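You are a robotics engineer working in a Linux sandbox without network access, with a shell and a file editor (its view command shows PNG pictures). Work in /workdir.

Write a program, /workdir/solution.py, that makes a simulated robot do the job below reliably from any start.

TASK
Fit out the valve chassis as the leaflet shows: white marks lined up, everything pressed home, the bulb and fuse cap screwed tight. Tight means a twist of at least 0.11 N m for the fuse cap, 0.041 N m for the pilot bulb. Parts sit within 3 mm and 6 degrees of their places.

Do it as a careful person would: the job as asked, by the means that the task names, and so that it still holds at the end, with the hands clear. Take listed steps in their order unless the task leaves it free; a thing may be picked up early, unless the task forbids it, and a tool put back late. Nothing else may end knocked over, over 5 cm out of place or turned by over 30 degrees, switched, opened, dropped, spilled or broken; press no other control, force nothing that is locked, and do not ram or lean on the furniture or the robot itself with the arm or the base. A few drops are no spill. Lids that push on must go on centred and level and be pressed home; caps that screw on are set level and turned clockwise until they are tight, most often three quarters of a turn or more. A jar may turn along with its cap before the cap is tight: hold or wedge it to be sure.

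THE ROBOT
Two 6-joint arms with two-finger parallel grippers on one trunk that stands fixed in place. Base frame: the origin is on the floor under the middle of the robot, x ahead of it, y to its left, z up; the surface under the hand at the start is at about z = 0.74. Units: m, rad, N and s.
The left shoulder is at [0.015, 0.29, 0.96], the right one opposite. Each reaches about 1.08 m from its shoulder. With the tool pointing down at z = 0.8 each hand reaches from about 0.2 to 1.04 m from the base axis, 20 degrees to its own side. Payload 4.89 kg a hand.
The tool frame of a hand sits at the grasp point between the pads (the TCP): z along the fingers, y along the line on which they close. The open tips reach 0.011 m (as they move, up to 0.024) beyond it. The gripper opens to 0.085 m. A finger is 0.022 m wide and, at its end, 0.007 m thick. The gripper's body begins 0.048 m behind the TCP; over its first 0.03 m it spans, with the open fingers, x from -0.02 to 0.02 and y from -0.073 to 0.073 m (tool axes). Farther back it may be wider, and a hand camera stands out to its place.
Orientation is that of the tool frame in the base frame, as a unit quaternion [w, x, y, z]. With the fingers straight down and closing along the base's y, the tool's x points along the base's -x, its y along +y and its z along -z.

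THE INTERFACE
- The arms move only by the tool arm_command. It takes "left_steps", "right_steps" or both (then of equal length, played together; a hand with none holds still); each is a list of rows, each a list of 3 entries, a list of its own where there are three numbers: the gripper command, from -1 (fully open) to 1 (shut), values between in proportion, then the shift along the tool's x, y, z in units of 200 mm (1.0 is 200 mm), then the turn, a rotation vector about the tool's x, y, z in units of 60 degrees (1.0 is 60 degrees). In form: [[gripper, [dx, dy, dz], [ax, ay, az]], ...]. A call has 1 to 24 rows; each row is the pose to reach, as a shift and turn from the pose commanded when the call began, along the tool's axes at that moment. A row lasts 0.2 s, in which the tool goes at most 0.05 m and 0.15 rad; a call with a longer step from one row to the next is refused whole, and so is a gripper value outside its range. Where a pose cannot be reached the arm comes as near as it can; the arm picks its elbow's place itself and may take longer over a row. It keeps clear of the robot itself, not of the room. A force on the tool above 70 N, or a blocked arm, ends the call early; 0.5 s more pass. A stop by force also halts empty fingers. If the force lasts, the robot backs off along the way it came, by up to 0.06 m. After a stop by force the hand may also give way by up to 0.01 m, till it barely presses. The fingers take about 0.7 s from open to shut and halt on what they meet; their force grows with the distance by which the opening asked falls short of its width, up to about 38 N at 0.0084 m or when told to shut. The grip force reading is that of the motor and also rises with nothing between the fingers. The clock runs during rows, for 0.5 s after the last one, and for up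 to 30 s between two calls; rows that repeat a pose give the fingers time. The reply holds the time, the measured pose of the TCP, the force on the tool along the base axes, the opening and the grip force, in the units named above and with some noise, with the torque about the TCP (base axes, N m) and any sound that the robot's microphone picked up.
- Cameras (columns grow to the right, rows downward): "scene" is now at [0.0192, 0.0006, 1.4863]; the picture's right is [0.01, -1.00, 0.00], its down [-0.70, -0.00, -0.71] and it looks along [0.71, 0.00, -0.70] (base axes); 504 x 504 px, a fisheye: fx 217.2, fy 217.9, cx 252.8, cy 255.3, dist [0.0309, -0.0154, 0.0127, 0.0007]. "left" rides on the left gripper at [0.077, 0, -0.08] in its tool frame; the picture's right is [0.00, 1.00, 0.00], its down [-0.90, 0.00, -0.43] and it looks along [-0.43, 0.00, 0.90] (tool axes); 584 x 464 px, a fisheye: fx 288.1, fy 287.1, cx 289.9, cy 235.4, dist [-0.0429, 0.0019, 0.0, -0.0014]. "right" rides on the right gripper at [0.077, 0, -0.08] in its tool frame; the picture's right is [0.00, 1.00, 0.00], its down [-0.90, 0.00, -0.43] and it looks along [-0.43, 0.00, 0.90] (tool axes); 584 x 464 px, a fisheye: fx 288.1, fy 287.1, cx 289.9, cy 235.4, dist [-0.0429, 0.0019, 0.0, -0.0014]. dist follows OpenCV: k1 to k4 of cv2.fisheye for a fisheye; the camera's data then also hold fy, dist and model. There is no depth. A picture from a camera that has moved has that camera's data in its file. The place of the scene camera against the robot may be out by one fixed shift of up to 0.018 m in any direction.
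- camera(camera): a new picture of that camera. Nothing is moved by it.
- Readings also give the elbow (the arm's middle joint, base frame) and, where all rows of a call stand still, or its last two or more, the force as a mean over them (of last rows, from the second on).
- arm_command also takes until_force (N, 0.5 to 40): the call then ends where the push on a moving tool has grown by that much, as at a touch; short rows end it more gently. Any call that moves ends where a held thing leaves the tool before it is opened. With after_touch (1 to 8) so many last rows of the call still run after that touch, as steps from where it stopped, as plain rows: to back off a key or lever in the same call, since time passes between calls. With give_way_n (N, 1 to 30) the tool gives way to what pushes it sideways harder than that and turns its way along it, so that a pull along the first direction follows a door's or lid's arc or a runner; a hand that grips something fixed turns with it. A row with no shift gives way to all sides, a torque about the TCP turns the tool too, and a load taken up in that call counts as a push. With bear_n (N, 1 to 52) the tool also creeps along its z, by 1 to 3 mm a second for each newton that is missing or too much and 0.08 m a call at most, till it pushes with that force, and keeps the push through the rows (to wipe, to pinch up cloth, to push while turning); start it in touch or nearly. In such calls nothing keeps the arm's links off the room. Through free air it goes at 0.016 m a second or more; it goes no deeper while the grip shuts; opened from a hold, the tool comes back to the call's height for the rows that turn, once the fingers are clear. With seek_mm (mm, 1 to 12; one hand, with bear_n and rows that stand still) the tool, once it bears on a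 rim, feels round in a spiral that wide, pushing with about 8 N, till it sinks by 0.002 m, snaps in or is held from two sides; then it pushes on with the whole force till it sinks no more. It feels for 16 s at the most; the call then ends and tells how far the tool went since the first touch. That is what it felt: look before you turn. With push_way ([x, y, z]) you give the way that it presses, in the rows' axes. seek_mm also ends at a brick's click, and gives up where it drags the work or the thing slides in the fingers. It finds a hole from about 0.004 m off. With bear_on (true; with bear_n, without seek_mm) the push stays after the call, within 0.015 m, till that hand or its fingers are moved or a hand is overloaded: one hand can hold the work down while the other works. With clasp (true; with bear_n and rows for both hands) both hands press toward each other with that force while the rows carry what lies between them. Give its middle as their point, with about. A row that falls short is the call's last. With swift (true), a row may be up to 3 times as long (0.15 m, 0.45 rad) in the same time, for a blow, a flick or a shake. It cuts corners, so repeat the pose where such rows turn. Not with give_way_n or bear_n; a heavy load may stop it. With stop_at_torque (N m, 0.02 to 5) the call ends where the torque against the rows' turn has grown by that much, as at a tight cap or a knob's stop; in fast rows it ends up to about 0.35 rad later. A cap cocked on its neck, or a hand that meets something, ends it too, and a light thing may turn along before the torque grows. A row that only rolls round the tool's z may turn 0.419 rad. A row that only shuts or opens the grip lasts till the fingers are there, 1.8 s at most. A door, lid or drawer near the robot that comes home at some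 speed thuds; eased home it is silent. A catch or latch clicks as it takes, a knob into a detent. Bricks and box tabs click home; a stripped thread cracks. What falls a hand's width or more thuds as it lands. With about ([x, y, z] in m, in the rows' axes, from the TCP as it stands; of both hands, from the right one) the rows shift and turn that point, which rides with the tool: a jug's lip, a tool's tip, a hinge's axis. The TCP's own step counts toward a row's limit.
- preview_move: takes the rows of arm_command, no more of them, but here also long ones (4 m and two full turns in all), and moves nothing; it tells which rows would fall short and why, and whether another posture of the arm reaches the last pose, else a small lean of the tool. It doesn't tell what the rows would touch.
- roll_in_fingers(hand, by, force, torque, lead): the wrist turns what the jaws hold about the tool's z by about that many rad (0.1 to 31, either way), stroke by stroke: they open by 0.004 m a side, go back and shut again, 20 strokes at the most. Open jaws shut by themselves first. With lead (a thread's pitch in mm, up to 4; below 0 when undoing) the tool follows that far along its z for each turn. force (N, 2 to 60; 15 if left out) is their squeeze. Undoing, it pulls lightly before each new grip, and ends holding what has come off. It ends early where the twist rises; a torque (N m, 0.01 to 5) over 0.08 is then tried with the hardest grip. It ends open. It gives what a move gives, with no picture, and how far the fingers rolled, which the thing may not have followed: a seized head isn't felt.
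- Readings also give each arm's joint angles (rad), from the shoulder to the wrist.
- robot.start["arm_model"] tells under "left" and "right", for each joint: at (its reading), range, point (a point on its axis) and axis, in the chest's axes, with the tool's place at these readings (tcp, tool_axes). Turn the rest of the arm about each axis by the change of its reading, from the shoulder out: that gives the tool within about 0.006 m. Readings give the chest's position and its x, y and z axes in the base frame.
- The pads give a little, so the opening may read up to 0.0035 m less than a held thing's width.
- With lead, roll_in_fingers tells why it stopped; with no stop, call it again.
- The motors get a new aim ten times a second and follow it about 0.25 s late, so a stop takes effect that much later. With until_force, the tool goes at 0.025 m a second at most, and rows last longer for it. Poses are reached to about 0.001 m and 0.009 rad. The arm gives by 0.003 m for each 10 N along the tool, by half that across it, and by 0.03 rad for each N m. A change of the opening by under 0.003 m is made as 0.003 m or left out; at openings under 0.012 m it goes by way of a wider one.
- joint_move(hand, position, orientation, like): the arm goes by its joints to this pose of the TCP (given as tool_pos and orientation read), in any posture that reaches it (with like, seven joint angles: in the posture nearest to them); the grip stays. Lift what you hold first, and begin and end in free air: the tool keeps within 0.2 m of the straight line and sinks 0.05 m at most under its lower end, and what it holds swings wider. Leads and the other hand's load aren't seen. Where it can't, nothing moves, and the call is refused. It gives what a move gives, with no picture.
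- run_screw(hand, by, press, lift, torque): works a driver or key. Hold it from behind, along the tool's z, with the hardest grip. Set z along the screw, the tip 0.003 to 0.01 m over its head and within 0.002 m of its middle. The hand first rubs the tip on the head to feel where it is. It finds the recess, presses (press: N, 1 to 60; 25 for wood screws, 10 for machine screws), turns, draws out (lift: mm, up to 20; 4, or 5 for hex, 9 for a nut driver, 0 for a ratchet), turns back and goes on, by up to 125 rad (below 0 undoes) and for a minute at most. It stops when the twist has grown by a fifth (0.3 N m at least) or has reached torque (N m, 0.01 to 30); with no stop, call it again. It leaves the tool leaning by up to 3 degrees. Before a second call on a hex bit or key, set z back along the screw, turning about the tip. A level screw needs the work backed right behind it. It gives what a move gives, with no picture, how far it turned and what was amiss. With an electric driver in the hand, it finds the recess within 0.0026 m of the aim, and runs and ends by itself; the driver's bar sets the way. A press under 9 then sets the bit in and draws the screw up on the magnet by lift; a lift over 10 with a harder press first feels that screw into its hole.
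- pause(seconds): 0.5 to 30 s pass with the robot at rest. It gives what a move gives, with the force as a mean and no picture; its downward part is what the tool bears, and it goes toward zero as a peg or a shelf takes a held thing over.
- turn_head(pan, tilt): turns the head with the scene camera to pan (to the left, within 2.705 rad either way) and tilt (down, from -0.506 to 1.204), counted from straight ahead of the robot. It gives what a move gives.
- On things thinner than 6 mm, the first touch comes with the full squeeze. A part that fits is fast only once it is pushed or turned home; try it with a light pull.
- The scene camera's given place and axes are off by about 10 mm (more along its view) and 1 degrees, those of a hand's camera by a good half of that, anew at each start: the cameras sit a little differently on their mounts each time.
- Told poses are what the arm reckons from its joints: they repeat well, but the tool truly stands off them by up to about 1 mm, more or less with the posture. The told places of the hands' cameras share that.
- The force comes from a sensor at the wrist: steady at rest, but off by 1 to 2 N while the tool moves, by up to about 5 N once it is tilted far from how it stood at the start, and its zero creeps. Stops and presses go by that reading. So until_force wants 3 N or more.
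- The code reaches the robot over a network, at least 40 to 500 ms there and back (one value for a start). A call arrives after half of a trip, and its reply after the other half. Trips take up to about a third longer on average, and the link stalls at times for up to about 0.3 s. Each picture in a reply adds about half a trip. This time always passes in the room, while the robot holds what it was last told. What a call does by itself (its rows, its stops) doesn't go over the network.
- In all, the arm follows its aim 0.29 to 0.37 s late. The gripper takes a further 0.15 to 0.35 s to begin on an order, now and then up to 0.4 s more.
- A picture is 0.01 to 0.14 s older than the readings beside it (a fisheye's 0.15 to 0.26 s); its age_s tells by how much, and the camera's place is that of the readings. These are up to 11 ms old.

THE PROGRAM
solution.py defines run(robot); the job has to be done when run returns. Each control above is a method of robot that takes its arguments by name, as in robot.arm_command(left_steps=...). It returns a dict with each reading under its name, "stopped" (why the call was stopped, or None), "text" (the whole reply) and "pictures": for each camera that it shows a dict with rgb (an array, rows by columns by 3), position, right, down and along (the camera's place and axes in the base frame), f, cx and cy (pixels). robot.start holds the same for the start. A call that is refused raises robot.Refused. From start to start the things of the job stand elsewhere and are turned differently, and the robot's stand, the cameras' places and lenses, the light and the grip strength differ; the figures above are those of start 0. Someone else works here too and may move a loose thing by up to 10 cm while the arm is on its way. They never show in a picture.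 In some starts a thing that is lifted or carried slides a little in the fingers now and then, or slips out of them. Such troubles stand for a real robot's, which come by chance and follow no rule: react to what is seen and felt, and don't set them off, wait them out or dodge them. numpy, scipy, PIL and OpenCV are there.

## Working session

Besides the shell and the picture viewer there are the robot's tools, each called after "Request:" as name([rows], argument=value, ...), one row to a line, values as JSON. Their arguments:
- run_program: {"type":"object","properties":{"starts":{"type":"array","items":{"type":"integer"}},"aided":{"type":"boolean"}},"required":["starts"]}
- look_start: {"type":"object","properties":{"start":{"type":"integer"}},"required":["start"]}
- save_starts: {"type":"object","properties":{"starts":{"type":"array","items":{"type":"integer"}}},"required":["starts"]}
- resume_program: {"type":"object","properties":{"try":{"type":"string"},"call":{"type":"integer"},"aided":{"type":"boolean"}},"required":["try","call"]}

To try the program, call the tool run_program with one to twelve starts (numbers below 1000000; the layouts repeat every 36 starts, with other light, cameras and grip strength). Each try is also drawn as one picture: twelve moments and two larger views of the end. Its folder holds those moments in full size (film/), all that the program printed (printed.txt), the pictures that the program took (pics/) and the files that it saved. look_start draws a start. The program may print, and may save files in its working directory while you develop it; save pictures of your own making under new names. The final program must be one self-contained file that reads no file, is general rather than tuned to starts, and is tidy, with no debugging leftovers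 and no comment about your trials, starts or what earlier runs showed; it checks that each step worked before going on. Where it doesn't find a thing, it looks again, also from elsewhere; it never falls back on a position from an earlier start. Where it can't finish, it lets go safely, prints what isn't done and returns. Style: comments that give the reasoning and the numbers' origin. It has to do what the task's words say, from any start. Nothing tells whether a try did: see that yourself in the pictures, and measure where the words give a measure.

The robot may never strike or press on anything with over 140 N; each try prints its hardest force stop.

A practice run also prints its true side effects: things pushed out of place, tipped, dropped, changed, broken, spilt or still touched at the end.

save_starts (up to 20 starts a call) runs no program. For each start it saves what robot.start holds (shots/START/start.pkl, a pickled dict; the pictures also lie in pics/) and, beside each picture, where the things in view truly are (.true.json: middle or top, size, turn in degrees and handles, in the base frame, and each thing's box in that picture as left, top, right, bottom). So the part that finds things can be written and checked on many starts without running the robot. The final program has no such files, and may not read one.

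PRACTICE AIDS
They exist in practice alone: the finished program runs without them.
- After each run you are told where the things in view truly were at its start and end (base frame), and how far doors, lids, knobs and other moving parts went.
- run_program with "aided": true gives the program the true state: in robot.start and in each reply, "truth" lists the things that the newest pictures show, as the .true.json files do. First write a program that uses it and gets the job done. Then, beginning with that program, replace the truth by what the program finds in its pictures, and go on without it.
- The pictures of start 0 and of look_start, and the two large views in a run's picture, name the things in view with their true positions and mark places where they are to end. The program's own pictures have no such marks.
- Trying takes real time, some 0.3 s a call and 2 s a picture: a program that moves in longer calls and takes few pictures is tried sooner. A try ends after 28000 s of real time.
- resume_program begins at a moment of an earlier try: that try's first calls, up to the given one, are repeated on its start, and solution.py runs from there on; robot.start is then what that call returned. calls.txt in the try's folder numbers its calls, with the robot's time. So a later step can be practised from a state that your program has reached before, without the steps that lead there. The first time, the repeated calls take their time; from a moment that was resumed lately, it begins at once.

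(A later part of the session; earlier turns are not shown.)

```bash
cd /workdir; sed -n 1,330p src/80_handling.py
```

```text
# ---------------------------------------------------------------- picking up, measuring, handing over

HAND_OVER = 1.0  # the cost of one hand-over, against which leans and shaky grasps are weighed
PLAY = 0.009  # room between each open pad and the part where nothing is in the way
AIR_PLAY = 0.006  # and when taking it from the other hand
SEAT_PLAY = 0.004  # and when letting go of it
STEPS_BACK = (0, 0.02, 0.04, 0.06)  # at which a hand's way to or from the other is tested; its camera is 30 mm thick
LIFT = 0.07  # a pick begins this far back from the part and ends this far over it


def turned_over(name, T):
    return T @ pose(Z * length_of(name)) @ spin(X, np.pi)


def crowding(gaps, least):
    """Cost of the gaps to all things: none from 6 mm on, and infinite under the least one."""
    return np.where(gaps.min(0) > least, np.sum(np.maximum(1 - gaps / 0.006, 0) ** 2, 0), np.inf)


class Handler(Surveyor):
    """Gets a part from wherever it lies into a measured grasp with which it can be put in."""

    def __init__(self, robot):
        super().__init__(robot)
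        self.misses = []  # picks that failed: the part's kind and its middle, and the tool's pose

    def seat_of(self, name, at):
        return self.chassis.T @ pose(np.array([*at, KINDS[name].home]) * MM)

    def fitting_costs(self, hand, name, seat, grasps):
        """What it would cost this hand to put the part in with each of these grasps, as they stand to the seat."""
        tools = seat @ grasps
        costs = hand.strain(tools) + shakiness(name, grasps) + (lean_of(grasps) / (KINDS[name].lean * DEG)) ** 2
        costs[room_in_joints(inverse(hand.name, pose(Z * self.entry_of(name)) @ tools)) <= 0] = np.inf
        rows = np.flatnonzero(np.isfinite(costs))
        if len(rows):
            opening = pinch(name, grasps[rows])[0].max() + 2 * SEAT_PLAY
            costs[rows] += crowding(Arm(hand.name, tools[rows], opening).gaps(self.things, 0.006), 0.5 * MM)
        return costs

    @staticmethod
    def entry_of(name):
        """How far over its home a part is brought by the travel."""
        kind = KINDS[name]
        return (max(kind.rim, kind.over) - kind.home + 30) * MM

    def final_costs(self, name, seat):
        """For each hand: the fitting cost of each final grasp (rows) at each roll (columns)."""
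        table = grasps_of(name)
        grasps = table.all_round(table.final)[0]
        return {hand: self.fitting_costs(hand, name, seat, grasps).reshape(-1, len(table.rolls)) for hand in self.hands}

    def onward_costs(self, hand, name, finals):
        """For each row of the table: what it would still cost to get the part in, once this hand holds it so."""
        table, kind, length = grasps_of(name), KINDS[name], length_of(name)
        own, other = finals[hand].min(), finals[self.other(hand)].min()

        # Round a thick part the two hands' fingers can interleave; on a thin one they take a stretch each.
        least = (kind.depths[-1] + 3) * MM if table.width.max() < 0.028 else (5 + kind.depths[-1] / 4) * MM

        def cramped(free):
            return np.where(free > least, 1.5 * np.maximum(1 - free / ((kind.depths[0] + 3) * MM), 0), np.inf)

        top, foot = cramped(length - table.high), cramped(table.low - kind.pins * MM)
        costs = np.minimum(HAND_OVER + other + top, 2 * HAND_OVER + own + np.minimum(top, foot))
        # A keyed part's mark isn't known yet, so it can only be counted on to go in straight from above.
        direct = np.where((lean_of(table.tools[table.final]) > DEG) & (kind.pins > 0), np.inf, finals[hand].min(1))
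        costs[table.final] = np.minimum(costs[table.final], direct)
        hides_mark = (kind.pins > 0) & (table.low < 0.022) & (table.high > 0.022)
        return costs + 0.3 * hides_mark

    def plan_pick(self, part, finals=None):
        """The cheapest way to pick this part up: cost, hand, grasp and opening. None if there is none.

        Without the costs of the final grasps it is only to be shifted. Then any hold will do, also one askew.
        After three misses it is only good for shifting, and after five not even for that."""
        table, plans = grasps_of(part.name), []
        missed = [T for name, middle, T in self.misses if name == part.name and norm(middle - part.middle) < 0.02]
        if len(missed) >= (3 if finals else 5):
            return None
        grasps, row = table.all_round(rolls=None if finals else np.arange(0, 360, 7.5) * DEG)
        tools, widths = part.T @ grasps, table.width[row] + askew(part.name, grasps)
        tilt = angle_between(tools[:, :3, 2], -Z)
        # The tips have to stay over what the part lies on, also as they swing down in closing.
        tips = CORNERS[1::2] * np.stack([PAD_HALF_WIDTH + 0 * widths, widths / 2, tip_reach(widths)], 1)[:, None]
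        tips = place(tools, tips)
        keep = (tilt < 62 * DEG) & np.all(tips[..., 2] > self.ground.under(tips) + 0.8 * MM, 1)
        grasps, row, tools, widths, tilt = (a[keep] for a in (grasps, row, tools, widths.round(3), tilt))
        others = [t for t in self.things if t is not part]
        # A grasp within about 10 mm and 25 degrees of one that has missed is likely to miss too.
        again = sum(np.exp(-(norm(tools[:, :3, 3] - T[:3, 3]) / 0.01) ** 2
                           - (angle_between(tools[:, :3, 2], T[:3, 2]) / (25 * DEG)) ** 2) for T in missed)
        for hand in self.hands:
            onward = self.onward_costs(hand, part.name, finals)[row] if finals else 100 * askew(part.name, grasps)
            costs = table.cost[row] + onward + hand.strain(tools) + 0.5 * (tilt / (45 * DEG)) ** 2 + 0.6 * again
            costs[room_in_joints(inverse(hand.name, backed(tools, LIFT))) <= 0] = np.inf
            costs[room_in_joints(inverse(hand.name, pose(Z * LIFT) @ tools)) <= 0] = np.inf
            # Noise spreads the tests over unlike grasps, so that one blocked kind doesn't use them all up.
            order = ranked(costs + RANDOM.exponential(0.1, len(costs)))
            for start in range(0, min(len(order), 2400), 60):
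                batch = order[start:start + 60]
                if plans and costs[batch].min() > min(plans, key=lambda p: p[0])[0] - 0.05:
                    break
                for width in np.unique(widths[batch]):
                    alike = batch[widths[batch] == width]
                    shut = Arm(hand.name, tools[alike], width).gaps(others, 0.006)
                    alike, shut = alike[shut.min(0) > 0.8 * MM], shut[:, shut.min(0) > 0.8 * MM]
                    for play, price in ((PLAY, 0), (0.005, 0.2), (0.0025, 0.7)) if len(alike) else ():
                        way = np.concatenate([backed(tools[alike], d) for d in (0, 0.015, 0.04)])
                        gaps = Arm(hand.name, way, width + 2 * play).gaps(others, 0.006).reshape(len(shut), 3, -1)
                        total = costs[alike] + price + crowding(np.minimum(gaps.min(1), shut), 0.8 * MM)
                        if np.isfinite(total.min()):
                            plans.append((total.min(), hand, grasps[alike[total.argmin()]], width + 2 * play))
        return min(plans, key=lambda p: p[0], default=None)

    def neighbours(self, part, within):
        """The other loose parts within that gap of it, the nearest first."""
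        gaps = {t: t.gap(place(part.T, part.shape.hull), within).min() for t in self.loose if t is not part}
        return sorted((t for t in gaps if gaps[t] < within), key=gaps.get)

    def propped_by(self, part):
        """The leaning parts that touch it: they would fall or roll away once it is gone."""
        return [t for t in self.neighbours(part, 3 * MM) if 0.2 < abs(t.T[2, 2]) < 0.99]

    def choose(self, name, finals):
        """The part of this kind to take next, or None: one that is on the chassis, else the easiest that props none."""
        plans = {part: self.plan_pick(part, finals) for part in self.loose if part.name == name}
        return min(filter(plans.get, plans), default=None, key=lambda part: (
            not self.ground.on_chassis(part.middle), len(self.propped_by(part)), plans[part][0]))

    def pick_up(self, part, finals=None):
        name, plan = part.name, self.plan_pick(part, finals)
        if not plan:
            raise Trouble(f"no hand can take the {name}")
        _, hand, grasp, _ = plan
        # The first view is from another side than the grasp's own, so that the two together give depth.
        eye = (backed(part.T @ grasp, LIFT) @ hand.mount)[:3, 3]
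        views = self.look_at({hand: part.middle}, 0.16, shun=[eye])
        part = self.still_there(part, views)
        plan = self.plan_pick(part, finals)
        self.misses.append((name, part.middle, part.T @ (plan[2] if plan else grasp)))
        if not plan:
            raise Trouble(f"the {name} can't be taken as it lies")
        _, hand, grasp, hand.asked = plan
        planned = part.T @ grasp
        self.travel({hand: backed(planned, LIFT)})
        views.append(self.look(hand))
        part = self.still_there(part, views[-1:])
        part.T = self.located(part, views)
        # A round part's roll says nothing, so the jaws keep theirs.
        tool = min(part.T @ spin(Z, np.arange(0, 360, 90 if name == "coil" else 1) * DEG) @ grasp,
                   key=lambda T: np.abs(T[:3, :3] - planned[:3, :3]).sum())
        if norm(tool[:3, 3] - planned[:3, 3]) > 0.006 or norm(turn_of(inv(planned) @ tool)) > 12 * DEG:
            raise Trouble(f"from close by, the {name} lies otherwise than it seemed to")
        hand.way_out = hand.aim
        self.doubtful.append(part.middle)
        self.glide(hand, backed(tool, 0.04))
        if not self.glide(hand, tool, step=0.01, until_force=GUARD):
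            short = norm(hand.tool[:3, 3] - tool[:3, 3])
            if short > 0.003:
                raise Trouble(f"the fingers met something {short / MM:.0f} mm short of the {name}")
            self.glide(hand, backed(hand.aim, 0.002))
        self.take(hand, part)
        hand.fresh = part.T[2, 2] > UPRIGHT and not self.ground.on_chassis(part.middle)
        self.misses.pop()
        self.forget(part)
        # What is taken out of its seat again has to clear the part that it went over.
        hand.way_out = pose(Z * max(LIFT, self.entry_of(name) * self.ground.on_chassis(part.middle))) @ hand.aim
        self.glide(hand, pose(Z * 0.012) @ hand.aim, step=0.006)
        self.withdraw(hand)
        self.doubtful.pop()
        return hand

    def still_there(self, part, views):
        """The part as fresh views show it, for someone may have moved it."""
        self.refresh(views, part.middle)
        for found in [part] + self.loose:
            if found in self.loose and found.name == part.name and norm(found.middle - part.middle) < 0.01:
                return found
        # One view doesn't fix a leaning part's pose, so this place gets a look from two sides.
        self.doubtful.append(part.middle)
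        raise Trouble(f"the {part.name} isn't where it was seen")

    def located(self, part, views):
        """A loose part's pose from two close views. Where its edges don't fit, it is looked for afresh."""
        name, sights = part.name, [Sight(v, [t for t in self.things if t is not part]) for v in views]
        plainly = lies_plainly(name, self.ground, part.T)
        find = sharpened(sights, self.ground, name, adjusted(sights, self.ground, name, part.T, 0.3, 900, plainly))
        if find.support < 0.5:
            fresh = best_at(sights, self.ground, name, place(part.T, Z[None] * CLUES[name].along * MM)[0])
            find = fresh if fresh and fresh.rank(name) > 1.1 * find.rank(name) else find
        return find.T

    def take(self, hand, part):
        """Shut the jaws on the part and check by their opening that it is that part."""
        grip = inv(hand.tool) @ part.T
        width = pinch(part.name, inv(grip))[0]
        before = hand.asked
        # At full speed the first pad to touch would flick a light part away. (Under 12 mm the jaws take no steps.)
        for opening in width + np.array([3.5, 0]) * MM:
            if 0.012 <= opening + 0.1 * MM < hand.asked - 3 * MM:
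                self.set_jaws(hand, max(opening, 0.0122))
        self.set_jaws(hand, 0)
        felt = hand.opening
        if not max(width - 0.0065, 1.5 * MM) < felt < width + 0.003 + askew(part.name, inv(grip)):
            self.set_jaws(hand, before)
            raise Trouble(f"the jaws shut to {felt / MM:.0f} mm on the {part.name} of {width / MM:.0f} mm")
        hand.part, hand.grip, hand.fresh = part, grip, False
        self.strays.add(part.name)
        if not endwise(inv(grip)):
            # The jaws bring the part into their middle plane.
            middle = place(grip, np.array([[0, 0, inv(grip)[2, 3]]]))[0] * [1, 0, 1]
            hand.grip = pose(middle, axes(grip[:3, 2] * [1, 0, 1], grip[:3, 0])) @ pose(-Z * inv(grip)[2, 3])

    def withdraw(self, hand):
        """Back to free air, the way that the hand came. A part that holds it back is left where it sticks."""
        if not self.glide(hand, hand.way_out, step=0.02) and "reach" not in self.halt:
            if hand.part:
                self.doubtful.append(self.let_go(hand).middle)
            raise Trouble(f"the {hand.name} hand is held back")
        hand.way_out = None

    def let_go(self, hand):
        """Open just enough to slip off the part, and give that part."""
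        part, hand.part = hand.part, None
        part.T = hand.tool @ hand.grip
        self.set_jaws(hand, hand.opening + 2 * SEAT_PLAY + MM)
        return part

    def lay_down(self, hand):
        """Put the held part on a free patch of the bench: on its side, on a flat end or, if need be, at a slant."""
        name, count = hand.part.name, 6000
        pitch = RANDOM.choice([90, 90, 90, 0, 180, 20, 45, 70, 110, 135, 160], count) * DEG
        heading, roll = RANDOM.choice(ROLLS, count), RANDOM.choice(grasps_of(name).rolls, count)
        tools = spin(Z, heading) @ spin(Y, pitch) @ spin(Z, roll) @ pose(-Z * length_of(name) / 2) @ inv(hand.grip)
        tools, pitch = tools[tools[:, 2, 2] < -0.25], pitch[tools[:, 2, 2] < -0.25]
        spots = self.chassis.T[:3, 3] + RANDOM.uniform([-0.25, -0.5, 0], [0.15, 0.5, 0], (len(tools), 3))
        heights = -hand.at(tools).points[..., 2].min(1)
        tools[:, :3, 3] += spots + np.outer(heights, Z)
        stands = bool(KINDS[name].hole) & (np.abs(np.cos(pitch)) > 0.99)
        fall = heights - np.where(stands, length_of(name) / 2, profile(name)[1].max())
        # It may roll a little: well away from other things, and from the bench's edge.
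        room = np.min([thing.gap(spots + Z * 0.01, 0.1) for thing in self.things[1:]], 0)
        edge = np.max([self.things[0].gap(spots + 0.1 * d, 1.0) for d in level(ROLLS[::6])], 0)
        costs = (100 * fall + 10 * (0.1 - room) + 30 * edge + (1 + tools[:, 2, 2])
                 + hand.strain(tools) + hand.strain(pose(Z * LIFT) @ tools))
        best = first_good(ranked(costs), lambda batch: np.min([hand.at(T).gaps(self.things[1:]).min(0) for T in (
            tools[batch], backed(tools[batch], LIFT), pose(Z * LIFT) @ tools[batch])], 0) > 0.015)
        if best is None:
            raise Trouble(f"no room to put the {name} down")
        self.travel({hand: pose(Z * LIFT) @ tools[best]})
        hand.way_out = hand.aim
        self.glide(hand, pose(-Z * 4 * MM) @ tools[best], step=0.003, until_force=4)
        self.doubtful.append(self.let_go(hand).middle)
        # The pads stop it if it starts to roll, so they stay a moment.
        self.stay(hand, 8)
        self.withdraw(hand)

    def ways_out(self, part):
        """The straight ways along which a part can slide into the open, and the cost of each."""
        axis, lengths = part.T[:3, 2], np.arange(0, 0.2, 0.01)
        ways = level(np.arctan2(axis[1], axis[0]) + ROLLS)[:, None] * lengths[:, None]
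        points = place(part.T, part.shape.hull) + ways[:, :, None]
        room = np.min([t.gap(points, 0.04).min(-1) for t in self.things[1:] if t is not part], 0)
        edge = np.max([self.things[0].gap((part.middle + ways + 0.08 * d) * [1, 1, 0] + Z * (BENCH_TOP - MM), 1.0)
                       for d in level(ROLLS[::6])], 0)
        # Pushed across its axis, a lying part would roll on by itself.
        costs = 5 * lengths + 60 * (0.04 - room) + 2 * np.abs(np.cross(unit(ways), axis)[..., 2])
        costs[(np.minimum.accumulate(room, 1) < -1.5 * MM) | (room < room[0, 0] + 0.008) | (edge > 0)] = np.inf
        rows = np.flatnonzero(np.isfinite(costs.min(1)))
        return ways[rows, costs[rows].argmin(1)], costs[rows].min(1)

    def plan_shove(self, part):
        """How shut finger tips can push a part into the open: the hand, and its first and last pose. Or None."""
        ways, prices = self.ways_out(part)
        row, roll, pitch, bank, aside = grid(np.arange(len(ways)), ROLLS[::6], *[np.array([0, 20, -20]) * DEG] * 2,
                                             np.array([0, 4, -4]) * MM)
        ahead = unit(ways[row])
        # The fingers are 13 mm thick. They come down 8 mm behind the part, to 3 mm over the ground.
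        behind = np.max((part.middle - place(part.T, part.shape.hull)) @ ahead.T, 0) + 21 * MM
        tips = part.middle - ahead * behind[:, None] + np.cross(Z, ahead) * aside[:, None]
        tips[:, 2] = self.ground.under(part.middle) + 3 * MM + PAD_HALF_WIDTH * np.sin(np.hypot(pitch, bank))
        starts = backed(pose(tips, axes(-Z, ahead)) @ spin(Y, pitch) @ spin(X, bank) @ spin(Z, roll), tip_reach(0.0))
        ends = pose(ways[row] + 8 * MM * ahead) @ starts
        costs = np.array([prices[row] + np.hypot(pitch, bank) + 60 * np.abs(aside) + hand.strain(starts)
                          + hand.strain(pose(Z * LIFT) @ ends) for hand in self.hands])
        others = [t for t in self.things if t is not part]

        def good(batch):
            side, i = np.unravel_index(batch[0], costs.shape)
            down = between(pose(Z * LIFT) @ starts[i], starts[i], np.linspace(0, 1, 5))
            along = between(starts[i], ends[i], np.linspace(0, 1, 12))
            return np.array([all(Arm(self.hands[side].name, tools, 0.0).gaps(things).min() > 2 * MM
                                 for tools, things in ((down, self.things), (along, others)))])

        best = first_good(ranked(costs.ravel()), good, most=1000, batch=1)
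        if best is None:
            return None
        side, i = np.unravel_index(best, costs.shape)
        return self.hands[side], starts[i], ends[i]

    def shove(self, part, hand, start, end):
        """Slide a part that open jaws can't get round, as in the lane between the chassis and the rack."""
        self.set_jaws(hand, 0)
        self.travel({hand: pose(Z * LIFT) @ start})
        self.forget(self.still_there(part, [self.look(hand)]))
        self.doubtful.append(part.middle)
        hand.way_out = hand.aim
        if self.glide(hand, start, step=0.01, until_force=GUARD):
            self.glide(hand, end, step=0.005, until_force=GUARD)
            way = hand.aim[:3, 3] - start[:3, 3]
            self.doubtful[-1] = part.middle + way
            self.glide(hand, pose(-4 * MM * unit(way)) @ hand.aim)
            hand.way_out = pose(Z * LIFT) @ hand.aim
        self.withdraw(hand)

    def meeting(self, hand, own, others, prices, gaze=None):
        """Where in the air a part's frame can be put so that both hands reach their poses in it.

        own: the poses that this hand goes through. others: for each choice, with its price, those of the other hand.
        gaze: for each choice, the way that a camera looks, which should be down at the bench.
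        Gives the frame and the choice."""
        def good(batch):
            frame, choice = np.unravel_index(batch[0], costs.shape)
            if frame not in holders:
                holders[frame] = hand.at(frames[frame] @ swept(own))
                blocked[frame] = holders[frame].gaps(self.things).min() < TRAVEL_GAP
            if blocked[frame]:
```

```bash
cd /workdir; sed -n 330,530p src/80_handling.py
```

```text
            if blocked[frame]:
                return np.array([False])
            a, b = holders[frame], self.other(hand).at(frames[frame] @ swept(others[choice]))
            balls = norm(a.balls[:, None, :, None] - b.balls[None, :, None]) - a.radii[:, None] - b.radii
            return np.array([balls.min() > TRAVEL_GAP and b.gaps(self.things).min() > TRAVEL_GAP])

        for heights in ((0.05, 0.12), (0.09, 0.18), (0.15, 0.25), (0.22, 0.35)):
            frames, costs = self.meeting_places(hand, own, *heights)
            costs = costs[:, None] + prices + self.effort(self.other(hand), frames[:, None, None] @ others)
            if gaze is not None:
                costs += 1.5 * np.maximum(0.65 + frames[:, 2, :3] @ gaze.T, 0)
            holders, blocked = {}, {}
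            best = first_good(ranked(costs.ravel()), good, most=2000, batch=1)
            if best is not None:
                frame, choice = np.unravel_index(best, costs.shape)
                return frames[frame], choice
        raise Trouble("no place for the hands to meet")

    def meeting_places(self, hand, own, lowest, highest):
        """The best thousand of many random frames between these heights in which to hold a part, and their costs.

        A part that falls from over 10 cm may well roll off the bench. So it is held low, well inside the
        bench's edge and not over the chassis, and it isn't carried far."""
        spots = self.chassis.T[:3, 3] + RANDOM.uniform([-0.22, -0.35, lowest], [0.05, 0.35, highest], (20000, 3))
        frames = pose(spots, Rotation.random(len(spots), RANDOM).as_matrix())
        costs = 12 * (spots[:, 2] - BENCH_TOP) + 0.5 * self.ground.on_chassis(spots) + norm(spots - hand.aim[:3, 3])
        for margin, price in ((0.1, 15), (0.2, 4)):
            costs += price * np.maximum(self.things[0].gap(spots * [1, 1, 0] + [-margin, 0, BENCH_TOP], 1.0), 0)
        costs += self.effort(hand, frames[:, None] @ own)
        best = ranked(costs)[:1000]
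        return frames[best], costs[best]

    def effort(self, hand, tools):
        """The cost of each run of poses (last axis), with a rough test of the room under wrist, camera and fingers."""
        points = place(tools, np.vstack([-HAND * Z, -0.09 * Z, hand.mount[:3, 3], 0.05 * Y, -0.05 * Y]))
        too_low = np.maximum(self.ground.under(points) + [0.13, 0.07, 0.05, 0.025, 0.025] - points[..., 2], 0)
        # The wrist can't roll through its end stop on the way from one pose to the next.
        jumps = np.any(np.abs(np.diff(inverse(hand.name, tools)[..., 5])) > 2.5, -1)
        return np.where(jumps, np.inf, np.mean(hand.strain(tools), -1) + 40 * too_low.max((-1, -2)))

    def show(self, hand):
        """Four views of the held part by the other hand's camera, as the holding wrist rolls."""
        other = self.other(hand)
        other.asked = FULL_OPENING
        ends = place(hand.grip, np.outer([0, length_of(hand.part.name)], Z))
        own = spin(Z, np.arange(-120, 121, 60) * DEG) @ pose(-Z * ends[:, 2].mean())
        distances = np.array([0.1, 0.12, 0.15]) + np.ptp(ends[:, 0]) / 4
        side, beyond, distance, roll = grid([0, np.pi], np.array([12, 25]) * DEG, distances, ROLLS[::2])
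        away = level(side) * np.cos(beyond)[:, None] + np.outer(np.sin(beyond), Z)
        tools = other.eyeing(away * distance[:, None], away, roll)
        sweep = hand.at(swept(own))
        free = np.array([self.hand_gap(sweep, other.at(T[None])).min() > 0.015 for T in tools])
        frame, choice = self.meeting(hand, own, tools[free, None], 12 * distance[free], -away[free])
        own = frame @ own[[0, 1, 3, 4]]
        if hand.strain(own[-1]) < hand.strain(own[0]):
            own = own[::-1]
        self.travel({hand: own[0], other: frame @ tools[free][choice]})
        views = [self.look(other)]
        for tool in own[1:]:
            self.roll_to(hand, tool)
            views.append(self.look(other))
        return views

    def view_from(self, hand, spots, aways, prices):
        """The other camera's view of one of these spots of the held part, each from its direction; and which it is."""
        other, held = self.other(hand), inv(hand.grip)[None]
        row, roll = grid(np.arange(len(spots)), ROLLS[::3])
        tools = other.eyeing((spots + 0.12 * aways)[row], aways[row], roll)
        free = self.hand_gap(hand.at(held), other.at(tools)) > 0.015
        frame, choice = self.meeting(hand, held, tools[free, None], prices[row[free]], -aways[row[free]])
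        self.travel({hand: frame @ held[0], other: frame @ tools[free][choice]})
        return self.look(other), row[free][choice]

    def check_ends(self, hand):
        """Look at one end of the held part. A can has a hole in its top, the others in their foot."""
        name, hole = hand.part.name, KINDS[hand.part.name].hole
        top, slant, heading = grid([0, 1], np.array([20, 40]) * DEG, ROLLS[::3])
        ends = np.outer(top * length_of(name), Z)
        aways = level(heading) * np.sin(slant)[:, None] + np.outer(np.cos(slant) * (2 * top - 1), Z)
        fingers, rim = [Thing("hand", gripper(hand.opening), inv(hand.grip))], level(ROLLS) * hole.outer * MM
        hidden = np.array([1 - unhidden(end + 0.12 * d, end + rim, [], fingers).mean() for end, d in zip(ends, aways)])
        view, row = self.view_from(hand, ends, aways, np.where(hidden < hidden.min() + 0.2, 5 * hidden, np.inf))
        if (hole_contrast(view, name, hand.grip, ends[row, 2]) > hole.contrast) != (top[row] == (name == "can")):
            hand.grip = turned_over(name, hand.grip)
        hand.part.marked = True

    def read_mark(self, hand, views):
        """Turn the held plug's frame to its white mark, if that shows."""
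        angle = mark_in(views, hand.part.name, hand.grip)
        if angle is not None:
            hand.grip, hand.part.marked = hand.grip @ spin(Z, angle), True

    def face_mark(self, hand, views):
        """Near the base's limb a pixel is several degrees. If no view was within 35 degrees of the mark, take one."""
        if min(angle_between(-Y, (inv(v.holder @ hand.grip) @ v.camera)[:3, 3] * [1, 1, 0]) for v in views) > 35 * DEG:
            heading, rise = grid(np.array([-105, -90, -75]) * DEG, [-0.4, -0.1, 0.2])
            spots, aways = np.outer(0.022 + 0 * rise, Z), unit(level(heading) + np.outer(rise, Z))
            self.read_mark(hand, [self.view_from(hand, spots, aways, angle_between(aways, -Y))[0]])

    def measure(self, hand):
        """Find how the part sits in the hand, and which way it points if that shows."""
        name, hand.measured = hand.part.name, hand.opening
        views = self.show(hand)
        grip, support = grip_in(views, self.things, name, hand.grip)
        if support < 0.4:
            raise Trouble(f"the {name} can't be made out in the {hand.name} hand")
        hand.grip = grip
        if KINDS[name].pins:
            self.read_mark(hand, views)
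            if hand.part.marked and name != "coil" and lean_of(inv(hand.grip)) < 45 * DEG:
                self.face_mark(hand, views)
        elif KINDS[name].hole and not hand.part.marked:
            self.check_ends(hand)
        elif name == "fuse" and grip[2, 2] > 0:
            hand.grip = turned_over(name, grip)  # its ends are alike, so the one nearer the hand is its top

    def plan_hand_over(self, hand, grasps, costs):
        """Of these grasps, the cheapest few that the other hand can take and this one can then leave."""
        name, held = hand.part.name, inv(hand.grip)
        order, found = ranked(costs + RANDOM.exponential(0.03, len(costs))), []
        for start in range(0, len(order), 60):
            batch = order[start:start + 60]
            width, dearest, gaps = pinch(name, grasps[batch])[0].max(), costs[batch[-1]], np.ones(len(batch))
            # Each hand's opening, and how far back it is: as both hold, as the taker comes, and as the giver goes.
            stages = ([(hand.opening, 0, width, 0)] + [(hand.opening, 0, width + 2 * AIR_PLAY, d) for d in STEPS_BACK]
                      + [(hand.opening + 2 * SEAT_PLAY + MM, d, width, 0) for d in STEPS_BACK])
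            for giver, gone, taker, due in stages:
                if len(batch):
                    gaps = np.minimum(gaps, self.hand_gap(Arm(hand.name, backed(held, gone)[None], giver), Arm(
                        hand.name, backed(grasps[batch], due), taker)) - (gone + due) / 20)
                    batch, gaps = batch[gaps > MM], gaps[gaps > MM]
            found += [(costs[i] + crowding(np.array([[gap]]), MM)[0], i) for i, gap in zip(batch, gaps)]
            if len(found) >= 20 and sorted(found)[10][0] < dearest or found and start > 600:
                break
        found = sorted(found)[:40]
        return np.array([cost for cost, _ in found]), grasps[[i for _, i in found]]

    @staticmethod
    def hand_gap(a, b, within=0.02):
        """The gap between two hands with their loads, leaving the arms out."""
        return np.min([shape.gap(place(inv(p.tools @ T), q.points), within).min(1)
                       for p, q in ((a, b), (b, a)) for shape, T in p.shapes], 0)

    def hand_over(self, hand, prices, grasps):
        other, part = self.other(hand), hand.part
        centre = pose(-Z * length_of(part.name) / 2)
        width = pinch(part.name, grasps)[0].max()
        other.asked = width + 2 * AIR_PLAY
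        reach = 0.03 + min(max(KINDS[part.name].depths) * MM, 0.05)
        own = centre @ inv(hand.grip)
        frame, choice = self.meeting(hand, np.array([own, backed(own, 0.06)]),
                                     np.stack([backed(centre @ grasps, reach), centre @ grasps], 1), prices)
        self.travel({hand: frame @ own, other: backed(frame @ centre @ grasps[choice], reach)})
        part.T, other.way_out = hand.tool @ hand.grip, other.aim
        if not self.glide(other, part.T @ grasps[choice], step=0.01, until_force=GUARD):
            raise Trouble(f"the {other.name} hand met something on its way to the {part.name}")
        self.take(other, part)
        hand.way_out, other.way_out = backed(hand.aim, 0.06), None
        self.let_go(hand)
        self.withdraw(hand)
        return other

    def make_ready(self, hand, seat, finals):
        """Measure and hand over until a hand can put the part in. Gives that hand and the seat's roll."""
        name, table = hand.part.name, grasps_of(hand.part.name)
        fresh, hand.fresh = hand.fresh, False
        if fresh and not KINDS[name].pins:
            # What stood upright sits in the jaws as planned, to about 0.5 mm. Without a key it needs no measuring.
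            costs = self.fitting_costs(hand, name, seat, spin(Z, ROLLS) @ inv(hand.grip))
            if costs.min() < HAND_OVER + finals[self.other(hand)].min():
                return hand, ROLLS[costs.argmin()]
        for handed in range(6):
            self.measure(hand)
            other, keyed = self.other(hand), KINDS[name].pins > 0
            rolls = ROLLS if not keyed else ROLLS[:int(hand.part.marked)]
            costs = self.fitting_costs(hand, name, seat, spin(Z, rolls) @ inv(hand.grip)) if len(rolls) else [np.inf]
            # Where the roll at the seat is free, or not known yet, a final grasp is as good at any roll.
            grasps = table.all_round(table.final)[0]
            across = finals[other]
            if not (keyed and hand.part.marked):
                across = np.broadcast_to(across.min(1, keepdims=True), across.shape)
            prices, grasps = self.plan_hand_over(hand, grasps, HAND_OVER + across.ravel())
            least = min(prices.min(initial=np.inf), 2 * HAND_OVER + finals[hand].min())
            if np.isfinite(min(costs)) and min(costs) < least + 0.5 * handed:
                return hand, rolls[np.argmin(costs)]
            if not len(prices) or prices.min() > least + 0.3:
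                grasps, row = table.all_round(~table.final)
                onward = self.onward_costs(other, name, finals)
                prices, grasps = self.plan_hand_over(hand, grasps, table.cost[row] + onward[row])
            if not len(prices):
                break
            hand = self.hand_over(hand, prices, grasps)
        raise Trouble(f"no grasp of the {name} will do to put it in")
```

```bash
cd /workdir; cat src/90_fitting.py src/95_job.py
```

```text
# ---------------------------------------------------------------- putting parts in

# A seat takes a part from 0.7 mm off its middle, so spots 1.1 mm apart leave no gap between them.
SPOTS = 1.1 * MM * np.vstack([np.zeros(3), level(ROLLS[::4]), np.sqrt(3) * level(ROLLS[2::4])])
GIVE = 0.15 * MM  # by which the arm gives for each newton across the tool
HARDEST_FIT = 45  # N
TOUCH_GIVE = 0.4  # mm by which a touch of 4 N reads too low, as the arm gives
PITCH = 1.5  # mm, of both threads; they take two turns
TURNING_LIFT = 0.035  # the open jaws come down on a screwed part from this much higher


class Fitter(Handler):
    """Takes a part from a measured grasp to its home."""

    @staticmethod
    def foot(hand):
        """The height of the held part's foot over the bench in mm, going by the hand."""
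        return ((hand.tool @ hand.grip)[2, 3] - BENCH_TOP) / MM

    def bring_over(self, hand, seat):
        """Hold the part 4 mm over its seat's rim. Gives the tool's pose with the part home."""
        name, kind = hand.part.name, KINDS[hand.part.name]
        tool = seat @ inv(hand.grip)
        self.travel({hand: pose(Z * self.entry_of(name)) @ tool})
        hand.part.T, hand.way_out = hand.tool @ hand.grip, hand.aim
        # The arm's reckoning is off by up to 1 mm, by its posture. A view from this very posture shares that
        # error, but has one of its own that is as large: so the aim is halfway between the two.
        T, support = fitted_upright([self.look(hand)], self.chassis, self.things + [hand.part],
                                    (0.001, 0.001, 0.0005, 0.003), 2)
        if support < 0.35:
            self.check_chassis()
            raise Trouble("the chassis didn't look as expected")
        tool = between(self.chassis.T, T, [0.5])[0] @ inv(self.chassis.T) @ tool
        over = pose(Z * (kind.rim - kind.home + 4) * MM) @ tool
        if not self.glide(hand, over, step=0.01, hold=2, until_force=GUARD):
            # Its open end would pass over the part below, so an end that lands on that part is the closed one.
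            if kind.over and abs(self.foot(hand) - kind.over) < 4:
                hand.grip = turned_over(name, hand.grip)
                raise Trouble(f"the {name} is upside down")
            raise Trouble(f"the {name} met something on its way down")
        self.glide(hand, over, hold=2)
        return tool

    def enter(self, hand, tool):
        """Feel for the way in: set the part down lightly on the aim, then on spots round it."""
        name, kind = hand.part.name, KINDS[hand.part.name]

        def set_down(shift):
            self.glide(hand, pose(shift + Z * (kind.rim - kind.home + 3) * MM) @ tool, hold=1)
            # The pins' springs take 10 N to let a plug sink past where a wrong key would stop it.
            self.glide(hand, pose(shift - Z * 4 * MM) @ tool, step=MM, until_force=10 if kind.pins else 4)
            # On a chamfer a firmer push, giving way sideways, brings the part to the middle.
            height = self.foot(hand)
            if not kind.torque and kind.inside < height < kind.rim + (0.5 if kind.funnel else -2):
                self.push(hand, (height - kind.inside + 2) * MM, 18 if kind.pins else 12)
            return self.foot(hand)

        # A thread takes a part in by only 4.5 mm, which a slide in the jaws could mimic. So its rim is felt first.
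        height = set_down(2.5 * MM * tool[:3, 1]) if kind.torque else kind.rim
        for shift in SPOTS:
            # The valves have facets. One that was taken by two edges may roll onto a flat, by up to 15 degrees.
            if kind.pins and abs(hand.opening - hand.measured) > 0.15 * MM:
                raise Trouble(f"the {name} has moved in the jaws")
            if not -2 - kind.funnel < height - kind.rim < 2:
                raise Trouble(f"the {name} stopped {height - kind.rim:+.1f} mm from its seat's rim")
            height = set_down(shift)
            if height < kind.inside or self.snapped:
                return
        hand.part.marked = False
        raise Trouble(f"the {name} didn't find its way in")

    def push(self, hand, way, force):
        """Push down by steps until something snaps, or the force or the way is used up; then ease off."""
        before, floor = hand.force, hand.tool[2, 3] - way
        for _ in range(40):
            felt = hand.force - before
            if self.snapped or felt[2] > force or hand.tool[2, 3] < floor:
                break
            # The bent arm also pushes sideways as it is loaded; giving way to that keeps the part upright.
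            self.glide(hand, pose(felt * [1, 1, 0] * GIVE * 2 / 3 - Z * 1.5 * MM) @ hand.aim, hold=1)
        self.glide(hand, hand.tool, hold=1)

    def leave_seat(self, hand, part):
        """Take the open jaws off the part, upward or backward, whichever way is the clearer."""
        tips = hand.tool[2, 3] + hand.tool[2, 2] * tip_reach(hand.opening)
        rise = part.T[2, 3] + length_of(part.name) - tips + 0.02
        ways = [pose(Z * rise) @ hand.aim, backed(hand.aim, rise / -hand.aim[2, 2])]
        hand.way_out = max(ways, key=lambda T: hand.at(between(hand.aim, T, np.linspace(0.2, 1, 5)), fine=True)
                           .gaps(self.things).min())
        self.withdraw(hand)

    def first_stroke(self, hand, seat):
        """The seat at a roll from which the held part can be turned clockwise, and how far: up to a quarter turn."""
        costs = self.fitting_costs(hand, hand.part.name, seat, spin(Z, ROLLS) @ inv(hand.grip))
        for steps in range(6, 0, -1):
            totals = np.sum([np.roll(costs, k) for k in range(steps + 1)], 0)
            if np.isfinite(totals.min()):
                return seat @ spin(Z, ROLLS[totals.argmin()]), ROLLS[steps]
        raise Trouble(f"the {hand.name} hand has no room to turn the {hand.part.name}")

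    def put_in(self, hand, seat):
        """Put the held part into its seat, as far as the grasp takes it, and leave it there."""
        part, kind = hand.part, KINDS[hand.part.name]
        seat, stroke = self.first_stroke(hand, seat) if kind.torque else (seat, 0)
        self.snapped = False
        self.enter(hand, self.bring_over(hand, seat))
        if kind.torque:
            # A first turn about the part's own axis lets the thread take it while it is still held level.
            angles = np.arange(0.1, stroke, 0.1)
            screw = pose(-np.outer(0.5 + PITCH * angles / (2 * np.pi), Z) * MM) @ spin(Z, -angles)
            self.play({hand: hand.aim @ hand.grip @ screw @ inv(hand.grip)}, hold=2, stop_at_torque=0.15)
        else:
            # The pads slip at some 25 to 35 N. The way is limited, for a part that slid far into the jaws would jam.
            self.push(hand, (self.foot(hand) - kind.home + 1.5) * MM, 32 if kind.snaps else 4)
        self.let_go(hand)
        part.T = seat
        self.things.append(part)
        self.fitted.append(part)
        self.wanted[part.name] -= 1
        self.leave_seat(hand, part)

    def around(self, seat):
        """All things but those in this seat."""
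        return [t for t in self.things if t not in self.fitted or norm(t.T[:2, 3] - seat[:2, 3]) > 0.01]

    def turning_room(self, hand, part):
        """How far a deep grasp of a screwed part can roll among its neighbours, from which pose, and at what lean.

        At the end of its reach the tool leans a little, which the pads' give takes up."""
        table = grasps_of(part.name)
        pivot = part.T @ pose(Z * (length_of(part.name) - KINDS[part.name].depths[0] * MM / 2))
        hinge = pivot[:3, :3].T @ unit(np.cross(pivot[:3, 3] - shoulder(hand.name), Z))
        angles = np.arange(-2.5, 2.51, 0.1)
        for lean in np.arange(0, 10, 1.5) * DEG:
            tools = pivot @ spin(hinge, lean) @ inv(pivot) @ part.T @ spin(Z, ROLLS) @ table.tools[0]
            if room_in_joints(inverse(hand.name, pose(Z * TURNING_LIFT) @ tools)).max() > 0.02:
                q = inverse(hand.name, tools[0])
                tools = forward(hand.name, np.append(q[:5], 0))[0] @ spin(Z, angles)
                gaps = Arm(hand.name, tools, table.width[0] + 2 * SEAT_PLAY + MM).gaps(self.around(part.T)).min(0)
                runs = ndimage.label(gaps > 2 * MM)[0]
                longest = np.flatnonzero((runs > 0) & (runs == np.bincount(runs, runs > 0).argmax()))[1:-1]
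                if len(longest) > 4:
                    return min(np.ptp(angles[longest]), 2.6), tools[longest[0]], lean
        return None

    def straddle(self, part):
        """Bring open jaws down round a screwed part. Gives the hand, its stroke, and the pose where that begins."""
        rooms = {hand: self.turning_room(hand, part) for hand in self.hands}
        # Other things being equal, the hand that has just set it on: its reckoning of that place is proven.
        hand = min(filter(rooms.get, rooms), default=None,
                   key=lambda hand: rooms[hand][2] / DEG + norm(hand.tool[:3, 3] - part.middle))
        if hand is None:
            raise Trouble(f"no hand has room to turn the {part.name}")
        stroke, start, _ = rooms[hand]
        hand.asked = grasps_of(part.name).width[0] + 2 * SEAT_PLAY + MM
        self.travel({hand: pose(Z * TURNING_LIFT) @ start})
        hand.way_out = hand.aim
        if not self.glide(hand, start, step=0.005, hold=2, until_force=GUARD):
            raise Trouble(f"the fingers met something on their way down to the {part.name}")
        return hand, stroke, start

    def screw_tight(self, part):
        """Stroke by stroke, each from the same pose, until nearly twice the tight twist has stopped two in a row."""
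        hand, stroke, start = self.straddle(part)
        stops = 0
        for _ in range(int(6 * np.pi / stroke) + 4):
            self.glide(hand, start, hold=2)
            self.note(self.robot.roll_in_fingers(hand=hand.name, by=float(stroke), force=25, lead=PITCH,
                                                 torque=1.9 * KINDS[part.name].torque))
            hand.aim, hand.asked = hand.tool, hand.opening
            stops = stops + 1 if "torque asked for" in (self.reply["stopped"] or "") else 0
            if stops == 2:
                return self.leave_seat(hand, part)
            self.roll_to(hand, start)
        raise Trouble(f"the {part.name} doesn't get tight")

    def unscrew(self, part):
        """Turn a part that has gone on cocked back by more than its whole thread."""
        hand, stroke, start = self.straddle(part)
        opening = hand.asked
        for _ in range(int(4.5 * np.pi / stroke) + 1):
            self.roll_to(hand, start @ spin(Z, stroke))
            self.set_jaws(hand, 0)
            self.roll_to(hand, start)
            self.set_jaws(hand, opening)
        self.leave_seat(hand, part)

    def is_home(self, excess):
        """A touch is good to 1.5 mm. A part that is gone leaves 4 mm less; one that is loose stands 3 mm too high.

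        A snap says more than the touch does."""
        return -3 < excess < (4 if self.snapped else 2)

    def press_top(self, part):
        """Touch a seated part's top with the shut finger tips, and press it hard if it hasn't snapped home.

        Gives how far over its home it then stands, in mm."""
        top = place(part.T, Z[None] * length_of(part.name))[0]
        lean, heading = grid(np.array([0, 10, -10, 20, -20, 30, -30, 40, -40]) * DEG, ROLLS)
        # Leaning tips touch with their lower edge.
        edges = np.outer(np.sign(lean) * PAD_HALF_WIDTH, X) + Z * tip_reach(0.0)
        tools = pose(top, axes(-Z, level(heading))) @ spin(Y, -lean) @ pose(-edges)
        above = pose(Z * 0.022) @ tools
        others = self.around(part.T)
        costs = np.array([hand.strain(above) + (lean / (15 * DEG)) ** 2 + crowding(
            Arm(hand.name, pose(-Z * 3 * MM) @ tools, 0.0).gaps(others, 0.006), MM) for hand in self.hands])
        if not np.isfinite(costs.min()):
            raise Trouble(f"no hand can get at the top of the {part.name}")
        side, best = np.unravel_index(costs.argmin(), costs.shape)
        hand = self.hands[side]
        self.set_jaws(hand, 0)
        self.travel({hand: above[best]})
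        hand.way_out = hand.aim

        def excess():
            return (place(hand.tool, edges[best][None])[0, 2] - top[2]) / MM + TOUCH_GIVE

        touched = not self.glide(hand, pose(-Z * 6 * MM) @ tools[best], step=1.5 * MM, until_force=4)
        if touched and KINDS[part.name].snaps and not (self.snapped and self.is_home(excess())):
            self.snapped = False
            self.push(hand, (excess() + 3) * MM, HARDEST_FIT + 5)
        found = excess() if touched else -np.inf
        self.withdraw(hand)
        return found


# ---------------------------------------------------------------- the job

ATTEMPTS = 24  # for each part


class Job(Fitter):
    def recover(self):
        """After a trouble: hands back into free air, and a fresh look where things may have changed."""
        for hand in self.hands:
            if hand.way_out is not None:
                self.withdraw(hand)
        while self.doubtful:
            self.look_over(self.doubtful.pop())

    def fetch(self, name, finals):
        """Pick up a part of this kind. First shift what leans on it or is in the way, or the part itself if need be."""
        part = self.choose(name, finals)
        awkward = [t for t in self.loose if t.name == name]
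        obstacles = self.propped_by(part) if part else awkward + [n for t in awkward for n in self.neighbours(t, 0.04)]
        obstacle = next((t for t in obstacles if self.plan_pick(t)), None)
        if obstacle:
            self.lay_down(self.pick_up(obstacle))
            raise Trouble(f"a {obstacle.name} had to be shifted first")
        if part is None:
            for stuck in awkward:
                plan = self.plan_shove(stuck)
                if plan:
                    self.shove(stuck, *plan)
                    raise Trouble(f"a {name} had to be pushed into the open first")
            self.misses = []
            self.strays.add(name)
            self.search()
            raise Trouble(f"no {name} was known to lie where a hand can take it")
        return self.pick_up(part, finals)

    def drive_home(self, part):
        """Screw or press a part that stands in its seat, and feel whether it is home. If not, it counts as loose."""
        if KINDS[part.name].torque:
            self.screw_tight(part)
        excess = self.press_top(part)
        if self.is_home(excess):
            return
        if excess > 0 and KINDS[part.name].torque:
            self.unscrew(part)
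        self.fitted.remove(part)
        self.loose.append(part)
        self.wanted[part.name] += 1
        if excess < 0:
            self.forget(part)
            self.doubtful.append(part.middle)
            raise Trouble(f"the {part.name} isn't in its seat")
        part.T = pose(Z * excess * MM) @ part.T
        raise Trouble(f"the {part.name} stands {excess:.0f} mm too high")

    def fit(self, name, at):
        """One step of the leaflet. Each attempt goes on from the state in which the last one left things."""
        count, failures = len(self.fitted), 0
        for _ in range(ATTEMPTS):
            try:
                self.recover()
                if len(self.fitted) == count:
                    seat = self.seat_of(name, at)
                    finals = self.final_costs(name, seat)
                    if not np.isfinite(list(finals.values())).any():
                        self.check_chassis()
                        raise Trouble(f"no hand can get at the seat of the {name}")
                    hand = next((hand for hand in self.hands if hand.part), None)
                    # What has failed four times in the hand is put down and taken afresh.
                    failures = failures + 1 if hand else 0
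                    if hand and (failures >= 4 or hand.part.name != name):
                        self.lay_down(hand)
                        continue
                    hand, roll = self.make_ready(hand or self.fetch(name, finals), seat, finals)
                    self.put_in(hand, seat @ spin(Z, roll))
                return self.drive_home(self.fitted[-1])
            except Exception as trouble:  # a refused call or a fit without a solution is a trouble like any other
                print(f"{name}: {trouble}")
        raise Trouble(f"the {name} isn't home after {ATTEMPTS} attempts")

    def stand_clear(self):
        """Put down what is still held, and take both hands away."""
        for _ in range(4):
            try:
                self.doubtful = []
                self.recover()
                for hand in self.hands:
                    if hand.part:
                        self.lay_down(hand)
                return self.travel({})
            except Exception as trouble:
                print(f"The hands aren't clear yet: {trouble}.")


def run(robot):
    job, steps = Job(robot), list(JOB)
    try:
        job.survey()
        while steps:
            job.fit(*steps[0])
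            steps.pop(0)
    except Exception as trouble:  # whatever it is, the hands still have to let go
        print(f"Stopped: {trouble}. Not done: {', '.join(name for name, _ in steps)}.")
    job.stand_clear()
```

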